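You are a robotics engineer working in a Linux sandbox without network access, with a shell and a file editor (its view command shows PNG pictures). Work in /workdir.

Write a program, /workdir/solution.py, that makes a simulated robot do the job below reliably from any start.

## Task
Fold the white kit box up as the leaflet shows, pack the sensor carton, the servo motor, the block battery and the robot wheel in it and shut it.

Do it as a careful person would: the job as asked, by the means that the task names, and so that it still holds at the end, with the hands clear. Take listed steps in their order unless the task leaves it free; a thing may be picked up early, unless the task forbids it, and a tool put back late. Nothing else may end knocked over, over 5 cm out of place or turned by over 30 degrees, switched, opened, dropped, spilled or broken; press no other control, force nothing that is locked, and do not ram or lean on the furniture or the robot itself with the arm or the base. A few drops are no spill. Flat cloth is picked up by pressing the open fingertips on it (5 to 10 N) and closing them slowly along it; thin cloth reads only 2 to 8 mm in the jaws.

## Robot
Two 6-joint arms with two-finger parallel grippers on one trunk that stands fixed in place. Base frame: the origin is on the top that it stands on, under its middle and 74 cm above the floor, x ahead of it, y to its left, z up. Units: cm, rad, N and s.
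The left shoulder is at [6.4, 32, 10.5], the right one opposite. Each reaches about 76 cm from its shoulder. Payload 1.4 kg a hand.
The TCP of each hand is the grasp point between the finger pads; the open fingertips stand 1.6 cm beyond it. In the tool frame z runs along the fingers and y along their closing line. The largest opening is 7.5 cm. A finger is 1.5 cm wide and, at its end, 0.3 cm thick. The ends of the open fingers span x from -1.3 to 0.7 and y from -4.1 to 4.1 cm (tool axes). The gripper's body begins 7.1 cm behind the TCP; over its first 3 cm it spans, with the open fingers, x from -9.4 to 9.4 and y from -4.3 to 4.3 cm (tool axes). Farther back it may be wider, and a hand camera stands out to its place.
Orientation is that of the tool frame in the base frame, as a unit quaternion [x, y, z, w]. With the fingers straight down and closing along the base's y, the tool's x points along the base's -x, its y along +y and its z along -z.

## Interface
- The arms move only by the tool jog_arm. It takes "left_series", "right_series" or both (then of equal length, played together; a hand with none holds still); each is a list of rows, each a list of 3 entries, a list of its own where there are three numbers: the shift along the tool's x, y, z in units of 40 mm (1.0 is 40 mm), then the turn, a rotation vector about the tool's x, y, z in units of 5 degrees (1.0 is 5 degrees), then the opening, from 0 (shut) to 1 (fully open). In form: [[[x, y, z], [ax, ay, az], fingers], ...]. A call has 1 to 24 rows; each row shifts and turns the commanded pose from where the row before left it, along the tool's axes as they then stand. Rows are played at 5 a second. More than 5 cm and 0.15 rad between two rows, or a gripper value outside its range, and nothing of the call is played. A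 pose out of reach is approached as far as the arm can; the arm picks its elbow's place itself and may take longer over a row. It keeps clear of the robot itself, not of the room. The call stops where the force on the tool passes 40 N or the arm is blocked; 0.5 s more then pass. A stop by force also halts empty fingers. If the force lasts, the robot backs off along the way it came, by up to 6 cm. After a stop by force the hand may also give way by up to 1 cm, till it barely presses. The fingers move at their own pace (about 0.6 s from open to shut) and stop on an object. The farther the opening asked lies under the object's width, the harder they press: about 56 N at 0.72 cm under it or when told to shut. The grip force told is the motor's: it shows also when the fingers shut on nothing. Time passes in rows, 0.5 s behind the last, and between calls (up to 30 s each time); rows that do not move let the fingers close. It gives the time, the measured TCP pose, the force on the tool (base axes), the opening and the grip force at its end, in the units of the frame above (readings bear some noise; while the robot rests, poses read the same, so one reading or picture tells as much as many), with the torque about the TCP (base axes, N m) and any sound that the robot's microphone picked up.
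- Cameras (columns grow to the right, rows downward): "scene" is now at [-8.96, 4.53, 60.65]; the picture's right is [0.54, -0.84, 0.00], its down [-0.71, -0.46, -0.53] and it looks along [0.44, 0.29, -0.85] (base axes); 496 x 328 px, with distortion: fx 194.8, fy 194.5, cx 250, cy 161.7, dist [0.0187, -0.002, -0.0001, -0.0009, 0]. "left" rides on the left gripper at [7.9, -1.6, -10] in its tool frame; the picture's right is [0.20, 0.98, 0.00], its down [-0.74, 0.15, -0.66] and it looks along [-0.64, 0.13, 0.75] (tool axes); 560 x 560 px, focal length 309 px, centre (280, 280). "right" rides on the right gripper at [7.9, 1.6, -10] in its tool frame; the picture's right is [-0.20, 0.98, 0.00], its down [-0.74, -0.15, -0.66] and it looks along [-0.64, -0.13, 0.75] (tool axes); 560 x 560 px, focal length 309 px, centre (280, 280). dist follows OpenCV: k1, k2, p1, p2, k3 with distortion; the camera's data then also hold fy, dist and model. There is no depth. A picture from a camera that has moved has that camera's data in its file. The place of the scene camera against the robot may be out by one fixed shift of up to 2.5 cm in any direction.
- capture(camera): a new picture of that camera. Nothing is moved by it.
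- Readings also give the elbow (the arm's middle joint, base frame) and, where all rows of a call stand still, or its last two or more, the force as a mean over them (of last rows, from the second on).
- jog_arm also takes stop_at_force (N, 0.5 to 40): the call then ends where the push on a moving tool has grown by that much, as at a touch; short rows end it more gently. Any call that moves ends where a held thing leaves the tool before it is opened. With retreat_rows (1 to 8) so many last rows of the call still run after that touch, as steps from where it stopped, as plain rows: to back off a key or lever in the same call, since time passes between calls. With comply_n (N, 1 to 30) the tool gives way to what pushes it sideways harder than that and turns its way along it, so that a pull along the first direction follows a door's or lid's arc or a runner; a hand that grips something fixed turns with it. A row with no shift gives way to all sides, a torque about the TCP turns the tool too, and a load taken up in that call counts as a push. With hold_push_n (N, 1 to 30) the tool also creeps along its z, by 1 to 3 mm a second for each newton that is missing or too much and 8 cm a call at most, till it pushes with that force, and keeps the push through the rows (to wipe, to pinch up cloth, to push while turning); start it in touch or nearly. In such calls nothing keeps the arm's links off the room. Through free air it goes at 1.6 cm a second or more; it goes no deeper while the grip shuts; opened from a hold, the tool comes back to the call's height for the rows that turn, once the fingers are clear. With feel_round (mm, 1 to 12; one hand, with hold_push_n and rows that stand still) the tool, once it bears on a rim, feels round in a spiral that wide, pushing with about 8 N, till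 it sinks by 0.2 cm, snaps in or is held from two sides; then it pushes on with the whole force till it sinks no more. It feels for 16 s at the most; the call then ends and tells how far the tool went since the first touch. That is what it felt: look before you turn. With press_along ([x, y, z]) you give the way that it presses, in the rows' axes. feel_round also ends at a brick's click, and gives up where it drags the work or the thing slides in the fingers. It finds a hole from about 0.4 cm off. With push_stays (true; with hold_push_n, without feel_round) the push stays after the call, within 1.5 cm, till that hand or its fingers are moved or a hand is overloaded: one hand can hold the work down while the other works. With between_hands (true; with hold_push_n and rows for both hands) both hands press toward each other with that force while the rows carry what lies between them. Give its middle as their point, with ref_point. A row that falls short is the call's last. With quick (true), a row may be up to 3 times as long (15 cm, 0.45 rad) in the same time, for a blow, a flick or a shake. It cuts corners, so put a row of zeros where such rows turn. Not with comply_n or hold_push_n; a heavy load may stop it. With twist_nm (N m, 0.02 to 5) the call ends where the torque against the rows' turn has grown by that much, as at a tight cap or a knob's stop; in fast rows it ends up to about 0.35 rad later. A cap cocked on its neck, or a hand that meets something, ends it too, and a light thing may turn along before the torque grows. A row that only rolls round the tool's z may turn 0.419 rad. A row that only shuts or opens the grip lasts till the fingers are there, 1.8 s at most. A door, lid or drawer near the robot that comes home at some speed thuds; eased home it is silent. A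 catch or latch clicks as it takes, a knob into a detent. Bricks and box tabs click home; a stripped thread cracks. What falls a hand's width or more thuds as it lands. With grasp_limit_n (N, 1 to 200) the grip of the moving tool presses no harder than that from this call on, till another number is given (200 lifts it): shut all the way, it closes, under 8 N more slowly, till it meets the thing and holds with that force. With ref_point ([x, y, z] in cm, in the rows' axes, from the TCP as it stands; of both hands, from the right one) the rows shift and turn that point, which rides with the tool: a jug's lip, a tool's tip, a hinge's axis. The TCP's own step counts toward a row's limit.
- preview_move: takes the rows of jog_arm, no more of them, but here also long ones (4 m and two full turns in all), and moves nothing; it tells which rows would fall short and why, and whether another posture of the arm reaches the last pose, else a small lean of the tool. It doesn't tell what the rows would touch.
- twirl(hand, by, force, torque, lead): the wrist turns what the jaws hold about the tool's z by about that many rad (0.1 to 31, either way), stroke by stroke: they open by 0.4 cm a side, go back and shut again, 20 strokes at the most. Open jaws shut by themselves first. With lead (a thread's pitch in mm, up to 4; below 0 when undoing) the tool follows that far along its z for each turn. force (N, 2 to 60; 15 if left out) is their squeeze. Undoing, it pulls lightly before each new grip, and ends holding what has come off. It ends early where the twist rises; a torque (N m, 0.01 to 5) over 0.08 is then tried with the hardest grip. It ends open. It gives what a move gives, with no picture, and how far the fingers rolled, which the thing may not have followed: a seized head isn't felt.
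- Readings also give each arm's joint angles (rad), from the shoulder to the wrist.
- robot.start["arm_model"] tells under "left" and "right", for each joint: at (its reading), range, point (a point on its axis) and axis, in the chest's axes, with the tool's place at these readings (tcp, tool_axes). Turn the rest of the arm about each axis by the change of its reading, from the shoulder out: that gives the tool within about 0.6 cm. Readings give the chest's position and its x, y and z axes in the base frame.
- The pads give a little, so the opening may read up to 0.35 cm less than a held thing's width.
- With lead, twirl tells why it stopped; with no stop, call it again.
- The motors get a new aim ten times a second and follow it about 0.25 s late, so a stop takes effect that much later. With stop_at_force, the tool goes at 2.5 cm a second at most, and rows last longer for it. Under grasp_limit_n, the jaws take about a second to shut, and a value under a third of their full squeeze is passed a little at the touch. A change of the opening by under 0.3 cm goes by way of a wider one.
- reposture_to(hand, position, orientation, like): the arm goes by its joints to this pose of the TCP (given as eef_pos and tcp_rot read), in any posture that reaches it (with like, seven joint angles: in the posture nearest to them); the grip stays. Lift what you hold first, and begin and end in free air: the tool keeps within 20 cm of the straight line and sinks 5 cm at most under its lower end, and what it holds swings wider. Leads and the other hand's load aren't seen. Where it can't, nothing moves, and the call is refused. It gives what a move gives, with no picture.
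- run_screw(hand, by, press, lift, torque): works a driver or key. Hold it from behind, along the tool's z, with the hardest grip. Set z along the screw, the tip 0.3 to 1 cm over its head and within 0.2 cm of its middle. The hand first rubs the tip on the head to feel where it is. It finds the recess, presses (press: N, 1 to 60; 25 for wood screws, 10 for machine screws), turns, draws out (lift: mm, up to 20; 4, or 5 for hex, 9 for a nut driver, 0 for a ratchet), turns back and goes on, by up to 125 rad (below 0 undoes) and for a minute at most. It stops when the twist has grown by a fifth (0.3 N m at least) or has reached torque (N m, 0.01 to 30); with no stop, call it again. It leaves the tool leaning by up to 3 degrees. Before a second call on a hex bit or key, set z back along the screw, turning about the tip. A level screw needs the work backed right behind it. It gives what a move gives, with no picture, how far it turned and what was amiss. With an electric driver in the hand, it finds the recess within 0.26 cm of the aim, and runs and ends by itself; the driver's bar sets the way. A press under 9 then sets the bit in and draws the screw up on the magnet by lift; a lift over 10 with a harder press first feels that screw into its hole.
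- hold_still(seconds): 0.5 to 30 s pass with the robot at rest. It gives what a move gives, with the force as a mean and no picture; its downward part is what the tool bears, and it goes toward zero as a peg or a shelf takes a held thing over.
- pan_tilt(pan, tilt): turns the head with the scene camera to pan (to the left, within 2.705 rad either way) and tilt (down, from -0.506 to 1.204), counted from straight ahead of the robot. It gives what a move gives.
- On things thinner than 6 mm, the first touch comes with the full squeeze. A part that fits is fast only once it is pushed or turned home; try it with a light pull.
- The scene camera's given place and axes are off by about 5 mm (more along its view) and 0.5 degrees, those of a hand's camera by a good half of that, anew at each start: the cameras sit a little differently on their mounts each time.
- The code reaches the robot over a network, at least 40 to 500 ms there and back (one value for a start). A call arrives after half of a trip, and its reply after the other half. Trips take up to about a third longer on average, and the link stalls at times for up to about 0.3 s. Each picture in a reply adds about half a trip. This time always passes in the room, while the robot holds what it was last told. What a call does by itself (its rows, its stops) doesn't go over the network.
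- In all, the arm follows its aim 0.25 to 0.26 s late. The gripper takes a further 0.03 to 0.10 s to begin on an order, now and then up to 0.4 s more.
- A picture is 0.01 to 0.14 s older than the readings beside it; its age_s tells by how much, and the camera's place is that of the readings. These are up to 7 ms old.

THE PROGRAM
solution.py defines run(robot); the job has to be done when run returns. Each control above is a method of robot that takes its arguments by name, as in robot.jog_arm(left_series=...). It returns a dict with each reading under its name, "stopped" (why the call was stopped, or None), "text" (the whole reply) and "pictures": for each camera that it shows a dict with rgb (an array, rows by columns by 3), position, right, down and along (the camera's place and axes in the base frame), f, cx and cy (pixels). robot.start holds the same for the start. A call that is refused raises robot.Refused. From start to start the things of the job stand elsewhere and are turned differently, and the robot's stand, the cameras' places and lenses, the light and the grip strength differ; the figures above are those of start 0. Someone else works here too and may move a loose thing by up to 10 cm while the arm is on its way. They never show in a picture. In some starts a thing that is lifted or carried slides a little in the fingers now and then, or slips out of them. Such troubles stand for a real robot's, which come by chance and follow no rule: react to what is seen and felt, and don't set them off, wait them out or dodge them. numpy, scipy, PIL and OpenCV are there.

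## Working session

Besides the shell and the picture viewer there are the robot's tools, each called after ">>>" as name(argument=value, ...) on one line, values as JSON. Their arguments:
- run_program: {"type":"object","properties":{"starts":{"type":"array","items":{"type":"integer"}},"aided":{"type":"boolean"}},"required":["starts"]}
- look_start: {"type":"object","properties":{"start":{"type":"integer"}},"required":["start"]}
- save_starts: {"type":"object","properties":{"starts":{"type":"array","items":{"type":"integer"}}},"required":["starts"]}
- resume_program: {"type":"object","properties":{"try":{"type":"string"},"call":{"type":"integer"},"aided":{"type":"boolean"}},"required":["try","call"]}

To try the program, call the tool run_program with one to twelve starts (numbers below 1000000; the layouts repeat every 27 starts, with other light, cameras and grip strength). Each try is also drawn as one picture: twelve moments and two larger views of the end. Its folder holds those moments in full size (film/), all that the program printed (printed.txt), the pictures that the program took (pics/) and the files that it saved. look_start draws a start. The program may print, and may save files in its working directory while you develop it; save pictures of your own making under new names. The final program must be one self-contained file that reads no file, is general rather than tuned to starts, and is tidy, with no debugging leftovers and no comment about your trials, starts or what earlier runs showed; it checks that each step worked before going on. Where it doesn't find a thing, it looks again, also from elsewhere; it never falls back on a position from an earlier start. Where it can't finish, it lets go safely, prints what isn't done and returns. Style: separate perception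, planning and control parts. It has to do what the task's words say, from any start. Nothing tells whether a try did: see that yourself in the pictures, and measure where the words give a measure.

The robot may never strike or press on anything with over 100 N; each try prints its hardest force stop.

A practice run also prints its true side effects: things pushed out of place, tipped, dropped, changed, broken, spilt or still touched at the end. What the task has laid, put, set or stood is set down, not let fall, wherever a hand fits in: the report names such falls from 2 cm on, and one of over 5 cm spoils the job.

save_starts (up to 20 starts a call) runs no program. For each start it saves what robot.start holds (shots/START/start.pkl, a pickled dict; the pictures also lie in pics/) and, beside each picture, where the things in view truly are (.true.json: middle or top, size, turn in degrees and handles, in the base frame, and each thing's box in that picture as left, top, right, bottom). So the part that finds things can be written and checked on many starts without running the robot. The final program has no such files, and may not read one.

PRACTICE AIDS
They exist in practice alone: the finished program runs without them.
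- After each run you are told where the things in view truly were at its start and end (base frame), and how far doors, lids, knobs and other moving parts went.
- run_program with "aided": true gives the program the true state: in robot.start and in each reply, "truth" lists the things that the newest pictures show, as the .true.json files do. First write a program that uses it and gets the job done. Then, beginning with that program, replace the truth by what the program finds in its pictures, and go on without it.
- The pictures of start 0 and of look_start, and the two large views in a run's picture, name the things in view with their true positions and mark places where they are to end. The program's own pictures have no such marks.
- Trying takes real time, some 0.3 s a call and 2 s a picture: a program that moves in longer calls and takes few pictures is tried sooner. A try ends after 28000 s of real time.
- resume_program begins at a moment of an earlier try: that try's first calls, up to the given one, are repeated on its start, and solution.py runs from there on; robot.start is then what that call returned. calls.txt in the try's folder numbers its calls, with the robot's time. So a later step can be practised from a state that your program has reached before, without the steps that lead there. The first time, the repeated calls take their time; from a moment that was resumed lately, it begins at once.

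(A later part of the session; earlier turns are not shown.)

View /workdir/runs/015_start6/film.png

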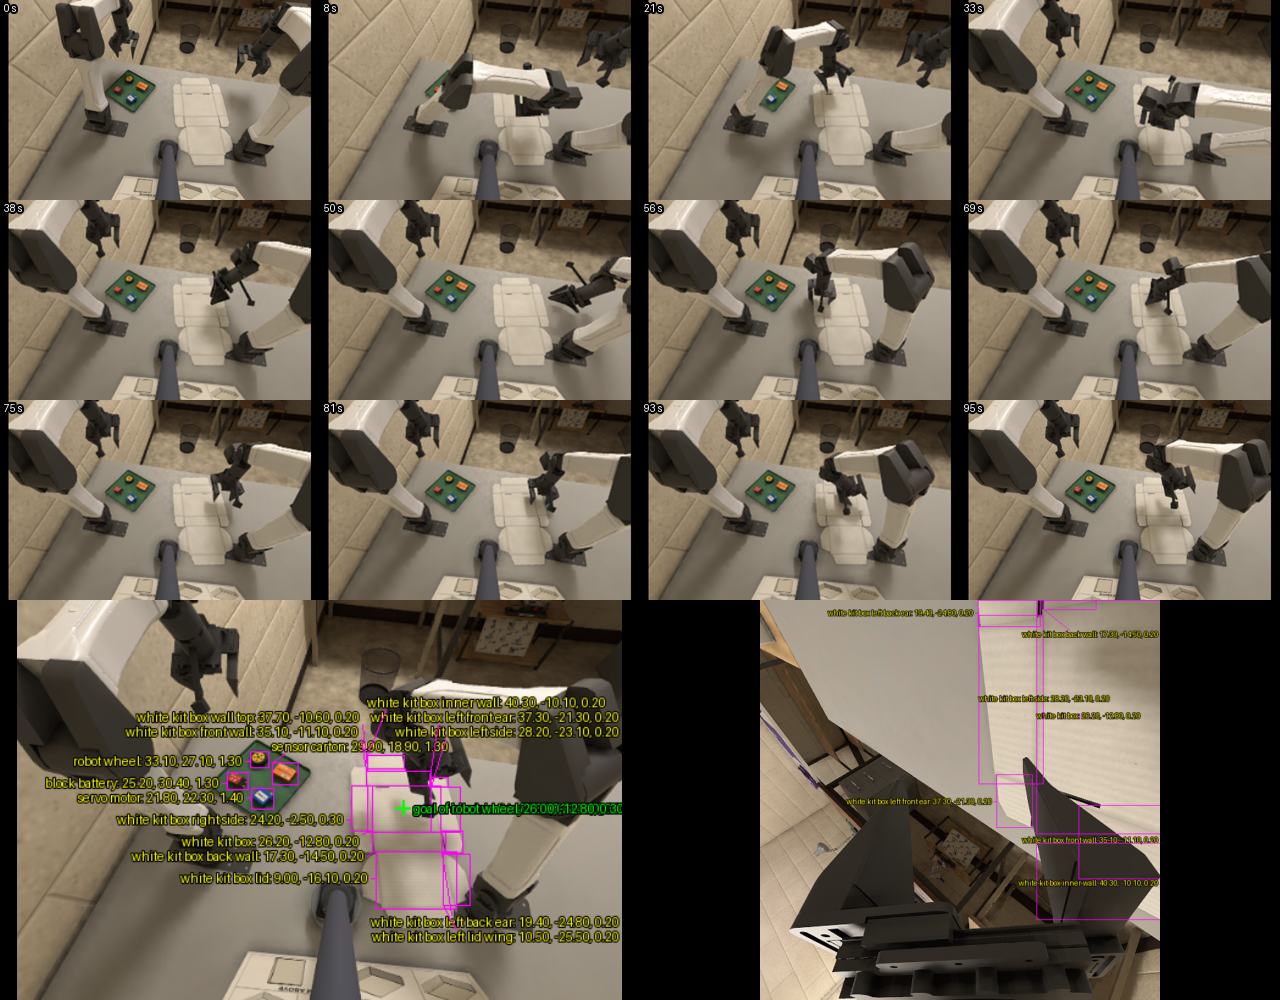

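```bash
cd /workdir; ls view | head -40; sed -n 1,30p tools/mont.py; python3 - <<'E'
import pickle
L=pickle.load(open('runs/015_start6/log.pkl','rb'))
for t in L[-1][2]['truth'][:6]: print(t)
print(L[36][1]); print(L[36][2]['text'][:1500])
E
```

```text
a.png
b.png
import sys, cv2, numpy as np
def mont(files,out,cols=3,scale=1.0,labels=None):
    ims=[cv2.imread(f) if isinstance(f,str) else f for f in files]
    ims=[cv2.resize(i,None,fx=scale,fy=scale,interpolation=cv2.INTER_CUBIC if scale>1 else cv2.INTER_AREA) for i in ims]
    h=max(i.shape[0] for i in ims); w=max(i.shape[1] for i in ims)
    rows=(len(ims)+cols-1)//cols
    M=np.zeros((rows*h,cols*w,3),np.uint8)
    for k,i in enumerate(ims):
        r,c=divmod(k,cols); M[r*h:r*h+i.shape[0],c*w:c*w+i.shape[1]]=i
        lab=labels[k] if labels else (files[k][-28:] if isinstance(files[k],str) else str(k))
        cv2.putText(M,lab,(c*w+3,r*h+14),0,0.45,(0,255,255),1)
    cv2.imwrite(out,M)
if __name__=='__main__':
    mont(sys.argv[4:],sys.argv[1],int(sys.argv[2]),float(sys.argv[3]))
{'name': 'white kit box', 'centre': [26.2, -12.8, 0.2], 'size': [16.3, 13.3, 0.3], 'yaw': 101.0, 'tilt': 0, 'foot_top_z': [0.0, 0.3]}
{'name': 'sensor carton', 'centre': [29.9, 18.9, 1.3], 'size': [5.4, 3.6, 1.8], 'yaw': -109.0, 'tilt': 0, 'foot_top_z': [0.4, 2.2]}
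{'name': 'white kit box inside', 'top': [26.0, -12.8, 0.3], 'size': [13.6, 9.6], 'yaw': 101.0}
{'name': 'servo motor', 'centre': [21.8, 22.3, 1.4], 'size': [5.4, 4.1, 2.0], 'yaw': -118.0, 'tilt': 0, 'foot_top_z': [0.4, 2.4]}
{'name': 'block battery', 'centre': [25.2, 30.4, 1.3], 'size': [4.6, 2.6, 1.7], 'yaw': -107.0, 'tilt': 0, 'foot_top_z': [0.4, 2.1]}
{'name': 'robot wheel', 'centre': [33.1, 27.1, 1.3], 'size': [4.8, 4.8, 1.8], 'yaw': -113.0, 'tilt': 0, 'foot_top_z': [0.4, 2.2]}
{'right_series': [[[0.03489556723825401, -0.08908974726807896, -0.005589415695169768], [-0.24274640609450868, 0.0388992602695934, 0.0077716762868051004], 0.0], [[0.02835881713185663, -0.06972826648485722, -0.006454837290918868], [-0.28605903184894815, 0.031181424367501882, 0.007812506567509698], 0.0], [[0.02643985886045265, -0.06681356339508607, -0.00507591619333744], [-0.29036661003754527, 0.027276777181160766, 0.010389190007080943], 0.0], [[0.024303162271342712, -0.06386571157738116, -0.003758607007260711], [-0.2947194178318101, 0.02310535421786921, 0.012620963789353288], 0.0], [[0.02196843446999642, -0.060906890820191045, -0.0025000156579107562], [-0.29907851473967645, 0.018694960701334678, 0.014482212944610925], 0.0], [[0.019458299944198208, -0.057958896156373445, -0.0012967481376269948], [-0.3034059375758482, 0.014079176875118785, 0.015951893612783086], 0.0], [[0.016798043162750624, -0.055042798758679734, -0.00014496989833992654], [-0.30766551286866917, 0.00929692036196111, 0.01701431830487422], 0.0]]}
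time: 66.8
left_eef_pos: [35.84, 33.46, 20.94]
left_tcp_rot: [-0.051, 0.973, 0.013, 0.225]
left_ft_force: [1.1, 0.1, -0.3]
left_wrist_torque: [0.0, -0.04, 0.02]
left_gripper_width: 7.53
left_gripper_force: 0.0
left_joint angles: [-0.115, -0.098, 0.0, 1.599, 1.187, 1.569, -0.01]
left_elbow: [5.47, 29.85, 36.97]
right_eef_pos: [24.71, -5.27, 1.73]
right_tcp_rot: [-0.095, 0.975, 0.198, -0.02]
right_ft_force: [0.0, -0.5, 12.7]
right_wrist_torque: [-0.05, 0.03, -0.07]
right_gripper_width: 1.48
right_gripper_force: 0.1
right_joint angles: [0.668, 0.206, 0.0, 2.101, 0.642, 1.215, 0.51]
right_elbow: [11.94, -25.3, 36.42]
right joints allow a turn about the tool's z of: [1.571, -2.618]
chest position: [0.0, -0.0, 10.5]
chest axes: [[1.0, 0.0, 0.0001], [0.0, 1.0, 0.0], [-0.0001, 0.0, 1.0]]
head pan, tilt: [0.201, 1.059]
```

```bash
cd /workdir; python3 - <<'E'
import cv2,glob
f=sorted(glob.glob('runs/003_start11/pics/*.png')); print(f[:20])
im=cv2.imread('shots/11/pics/000_scene.png') if glob.glob('shots/11/pics/*') else None
print(glob.glob('shots/11/*'), glob.glob('pics/*')[:6])
E
```

```text
['runs/003_start11/pics/000_left.png', 'runs/003_start11/pics/000_right.png', 'runs/003_start11/pics/000_scene.png', 'runs/003_start11/pics/006_right.png', 'runs/003_start11/pics/009_right.png', 'runs/003_start11/pics/011_right.png']
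['shots/11/start.pkl', 'shots/11/pics'] []
```

```bash
cd /workdir; python3 tools/mont.py view/a.png 2 1.0 runs/003_start11/pics/009_right.png runs/003_start11/pics/011_right.png
```

```text
(no output)
```

View /workdir/view/a.png

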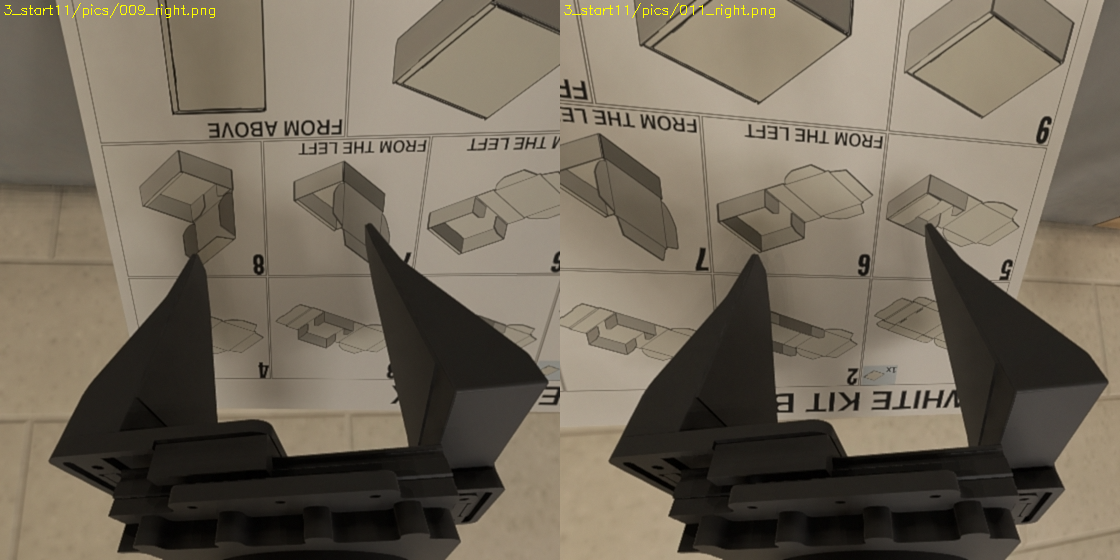

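```bash
cd /workdir; cat > exp/lib.py <<'E'
def lean(out, deg): return -Z*np.cos(np.radians(deg))+out*np.sin(np.radians(deg))
class Pinch:
    """One finger pins the card a way inside a hinge, the other folds the panel beyond it."""
    def __init__(s, hinge, out, length, inset, f):
        s.hinge, s.out, s.length, s.inset, s.f = np.array(hinge, float), out, length, inset, f
    def corner(s, angle):
        t=np.radians(angle); return np.array([s.inset+s.length*np.cos(t)+.15*np.sin(t), s.length*np.sin(t)-.15*np.cos(t)-.15])
    def tilt_for(s, angle, bite):
        e=s.corner(angle); return np.degrees(np.arctan2(e[1],e[0])-np.arcsin(min(bite/np.linalg.norm(e),1)))
    def bite(s, angle, tilt):
        t=np.radians(tilt); return s.corner(angle)@[-np.sin(t),np.cos(t)]
    def opening(s, angle, tilt):
        t,a=np.radians([tilt,angle])
        if angle<=90+tilt: return s.corner(angle)@[np.cos(t),np.sin(t)]
        return (.15+s.inset*np.sin(a)+.15*np.cos(a))/np.sin(a-t)
    def stop(s, tilt, opening, press=0, z=0, share=0, ask=None):
        R=frame(lean(s.out,tilt),s.out*s.f); off=np.array([0,s.f*opening*share,0]); ask=opening if ask is None else ask
        return Stop(s.hinge-s.out*s.inset+(.3+z)*Z+R@off,R,ask,fingertip(-s.f,opening)+off,-press*Z)
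def rows(d,h,stops,limit=None):
    d.check(h,stops); d.arms.follow({h:[d.base(s) for s in stops]},limit); d.mem[h+'F']=stops[-1].force
def angle_of(d,name): return d.true_angles()[name]
def first_stroke(d,h,P,name,view=None,to=35,n=5,squeeze=10):
    th=angle_of(d,name); t0=np.degrees(np.arctan2(-.3,P.inset+P.length)); w=P.opening(th,t0); w0=min(7.5,w+.5); f=P.f
    d.go(h,[P.stop(t0,w0,z=.6)]); d.arms.settle(h); d.look(h)
    d.go(h,[P.stop(t0,w0),P.stop(t0-.7,w0,12,share=.45)]); d.say('down',h,-f); d.say('',h,f)
    rows(d,h,[P.stop(t0-.7,w+.1,12,share=.45,ask=w-.15)]*3,squeeze); d.say('touch',h,f,view)
    b=P.bite(th,t0); A=np.linspace(th,to,n+1)[1:]; ask=P.opening(to,P.tilt_for(to,b))-.5
    rows(d,h,[P.stop(t0-.7,w,20,share=.15,ask=w-.15),P.stop(t0-.7,w,20,share=.15,ask=ask),P.stop(t0-.7,w,20,share=.15,ask=ask)]+[P.stop(P.tilt_for(a,b),P.opening(a,P.tilt_for(a,b)),20,ask=ask) for a in A]); d.say('lifted',h,-f,view)
    t=P.tilt_for(to,b); w=P.opening(to,t); d.go(h,[P.stop(t,w+.6,5),P.stop(t/2,7.5,0,z=.3)],limit=200); d.say('free',h,-f)
def stroke(d,h,P,name,to,most=30,view=None,press=14,look=True):
    th=angle_of(d,name); t0=max(-2.3,P.tilt_for(th,2.2)); f=P.f; w0=min(7.5,P.opening(th,t0)+.6)
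    d.go(h,[P.stop(t0,w0,z=.5)]); d.arms.settle(h); d.look(h)
    b=P.bite(th,t0); A=np.linspace(th,to,int((to-th)/7)+2); T=[min(most,P.tilt_for(a,b)) for a in A]
    d.go(h,[P.stop(t0,w0),P.stop(t0,w0,press)]); d.say('down',h,-f,view)
    rows(d,h,[P.stop(t,P.opening(a,t),press) for a,t in zip(A,T)],20); d.say('to %d'%to,h,-f,view)
    return T[-1],P.opening(to,T[-1])
def release(d,h,P,t,w,w1=7.5):
    d.go(h,[P.stop(t,w,8),P.stop(t,(w+w1)/2,5),P.stop(t/2,w1,z=.4)],limit=200); d.say('free',h,-P.f)
def fold_side(d,h,s):
    name=('side',s); V=(0,10,(0,5*s,4),26)
    mk=lambda a,f:Pinch((0,8.15*s,0),Y*s,4.69,a,f)
    f=max((1,-1),key=lambda f:d.rate(h,[mk(2.25,f).stop(0,7.5),mk(4,f).stop(32,3)])[0])
    P=mk(2.25,f); d.fly(h,P.stop(0,7.5,z=6))
    for i in range(3):
        if angle_of(d,name)<10: first_stroke(d,h,P,name,V)
    release(d,h,P,*stroke(d,h,P,name,100,view=V))
    P=mk(3.7,f); release(d,h,P,*stroke(d,h,P,name,145,33,view=V),6)
    d.go(h,[P.stop(10,6,z=6)]); d.say('done',h,-f); d.E.box_may_have_moved(.3,.02); d.look(h)
E
cat > exp/p2.py <<'E'
SIM=dict(box=(25.6,-11.7,101))
def main(d):
    h='right' if d.E.origin[1]<0 else 'left'
    d.park(OTHER[h])
    for s in (1,-1): fold_side(d,h,s); d.mark('side%d'%s)
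E
time python3 mim/go.py exp/lib.py,exp/p2.py
```

```text
--- {} None
down      t7 r tip [-0.07  5.85  0.37] F [ -0.  -2. -12.] w 7.43  box [ 0. -0. -0.] -0
          t7 r tip [-0.06 13.27  0.01] F [ -0.   2. -13.] w 7.43  box [ 0. -0. -0.] -0
touch     t8 r tip [-0.05 13.18  0.01] F [  1.   1. -11.] w 6.81  box [ 0.01  0.07 -0.  ] 0
lifted    t10 r tip [-0.04  6.47  0.38] F [  1.  -1. -18.] w 6.19 S+=34 box [ 0.02  0.12 -0.  ] 0
free      t12 r tip [-0.02  6.01  0.62] F [-0. -0. -0.] w 7.50 S+=17 fe+=-1 box [ 0.02  0.11 -0.  ] 0
down      t14 r tip [-0.04  5.89  0.3 ] F [ -0.  -0. -17.] w 7.33 S+=17 fe+=-1 box [ 0.  0. -0.] 0
to 100    t18 r tip [0.25 6.65 0.81] F [  1.  -2. -13.] w 3.86 S+=42 be-=1 box [-0.11 -2.   -0.  ] -1
free      t19 r tip [-0.02  6.02  0.73] F [-0. -0. -0.] w 7.50 S+=27 fe+=-1 be-=1 box [-0.11 -2.15 -0.  ] -2
down      t23 r tip [-0.06  4.55  0.3 ] F [  1.  -1. -14.] w 7.50 S+=27 fe+=-1 be-=1 box [ 0.01 -0.32 -0.  ] -1
to 145    t27 r tip [0.24 5.59 1.1 ] F [  1.  -3. -16.] w 3.55 S+=50 be-=1 box [-0.08 -3.15 -0.  ] -2
free      t29 r tip [-0.01  4.55  0.72] F [-0. -0. -0.] w 6.00 S+=28 fe+=-1 be-=1 box [-0.02 -3.96 -0.  ] -2
done      t30 r tip [0.03 4.51 6.3 ] F [-0. -0.  1.] w 6.00 S+=28 fe+=-1 be-=1 box [-0.02 -3.96 -0.  ] -2
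down      t35 r tip [-0.16 -5.95  0.32] F [  0.   2. -12.] w 7.42 S+=28 fe+=-1 be-=1 box [ 0. -0. -0.] -0
          t35 r tip [ -0.16 -13.37   0.01] F [ -0.  -3. -17.] w 7.42 S+=28 fe+=-1 be-=1 box [ 0. -0. -0.] -0
touch     t37 r tip [ -0.13 -13.15   0.01] F [  0.  -1. -14.] w 6.83 S+=28 fe+=-1 be-=1 box [ 0.02 -0.12 -0.  ] -0
lifted    t39 r tip [-0.12 -6.44  0.38] F [ -0.   0. -19.] w 6.23 S+=28 fe+=-1 S-=35 be-=1 box [ 0.02 -0.15 -0.  ] -0
free      t40 r tip [ 0.   -5.97  0.63] F [ 0.  0. -1.] w 7.50 S+=28 fe+=-1 S-=17 be-=1 box [ 0.02 -0.15 -0.  ] -0
down      t43 r tip [-0.12 -5.91  0.3 ] F [ -0.   1. -16.] w 7.33 S+=28 fe+=-1 S-=17 be-=1 box [ 0. -0. -0.] -0
to 100    t46 r tip [ 0.15 -6.73  0.63] F [ -1.   3. -14.] w 4.11 S+=28 fe+=-1 S-=42 be-=1 box [-0.05  1.74 -0.  ] 1
free      t48 r tip [ 0.01 -5.97  0.74] F [ 0.  0. -1.] w 7.50 S+=28 fe+=-1 S-=28 be-=1 box [-0.05  2.   -0.  ] 2
down      t51 r tip [-0.03 -4.55  0.3 ] F [ -0.   2. -18.] w 7.50 S+=28 fe+=-1 S-=28 be-=1 box [-0.04  0.3  -0.  ] 0
to 145    t55 r tip [ 0.11 -5.74  0.95] F [ -1.   4. -15.] w 3.71 S+=28 fe+=-1 S-=55 fe-=1 be-=1 box [-0.11  2.79 -0.  ] 1
free      t57 r tip [ 0.02 -4.53  0.75] F [ 0.  0. -1.] w 6.00 S+=28 fe+=-1 S-=31 be-=1 box [-0.13  3.79 -0.  ] 2
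done      t59 r tip [ 0.05 -4.47  6.26] F [0. 0. 4.] w 6.00 S+=28 fe+=-1 S-=31 be-=1 box [-0.13  3.79 -0.  ] 2
real	0m15.424s
user	0m15.146s
sys	0m0.285s
```

```bash
cd /workdir; python3 - <<'E'
s=open('exp/lib.py').read()
s=s.replace("view=None,press=14,look=True)","view=None,press=20,squeeze=10)").replace("rows(d,h,[P.stop(t,P.opening(a,t),press) for a,t in zip(A,T)],20)","rows(d,h,[P.stop(t,P.opening(a,t),press,ask=P.opening(a,t)-.2) for a,t in zip(A,T)],squeeze)")
open('exp/lib.py','w').write(s)
E
python3 mim/go.py exp/lib.py,exp/p2.py | head -13
```

```text
--- {} None
down      t7 r tip [-0.07  5.85  0.37] F [ -0.  -2. -12.] w 7.43  box [ 0. -0. -0.] -0
          t7 r tip [-0.06 13.27  0.01] F [ -0.   2. -13.] w 7.43  box [ 0. -0. -0.] -0
touch     t8 r tip [-0.05 13.18  0.01] F [  1.   1. -11.] w 6.81  box [ 0.01  0.07 -0.  ] 0
lifted    t10 r tip [-0.04  6.47  0.38] F [  1.  -1. -18.] w 6.19 S+=34 box [ 0.02  0.12 -0.  ] 0
free      t12 r tip [-0.02  6.01  0.62] F [-0. -0. -0.] w 7.50 S+=17 fe+=-1 box [ 0.02  0.11 -0.  ] 0
down      t15 r tip [-0.04  5.89  0.3 ] F [ -0.  -0. -23.] w 7.33 S+=17 fe+=-1 box [ 0.  0. -0.] 0
to 100    t18 r tip [0.4  6.58 0.44] F [  1.  -3. -17.] w 4.37 S+=45 box [ 0.15 -1.66 -0.  ] -1
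free      t20 r tip [-0.02  6.02  0.73] F [-0. -0. -0.] w 7.50 S+=30 fe+=-1 box [ 0.17 -2.1  -0.  ] -1
down      t23 r tip [-0.07  4.54  0.29] F [  1.  -1. -20.] w 7.50 S+=30 fe+=-1 box [ 0.02 -0.26 -0.  ] -1
to 145    t27 r tip [0.06 5.1  0.42] F [  0.  -2. -18.] w 2.13 S+=124 box [ 0.16 -0.47 -0.  ] 0
free      t29 r tip [0.   4.56 0.73] F [-0. -0. -0.] w 6.00 S+=62 box [-0.02 -2.03 -0.  ] -1
done      t31 r tip [0.03 4.5  6.29] F [-0. -0.  1.] w 6.00 S+=62 box [-0.02 -2.03 -0.  ] -1
```

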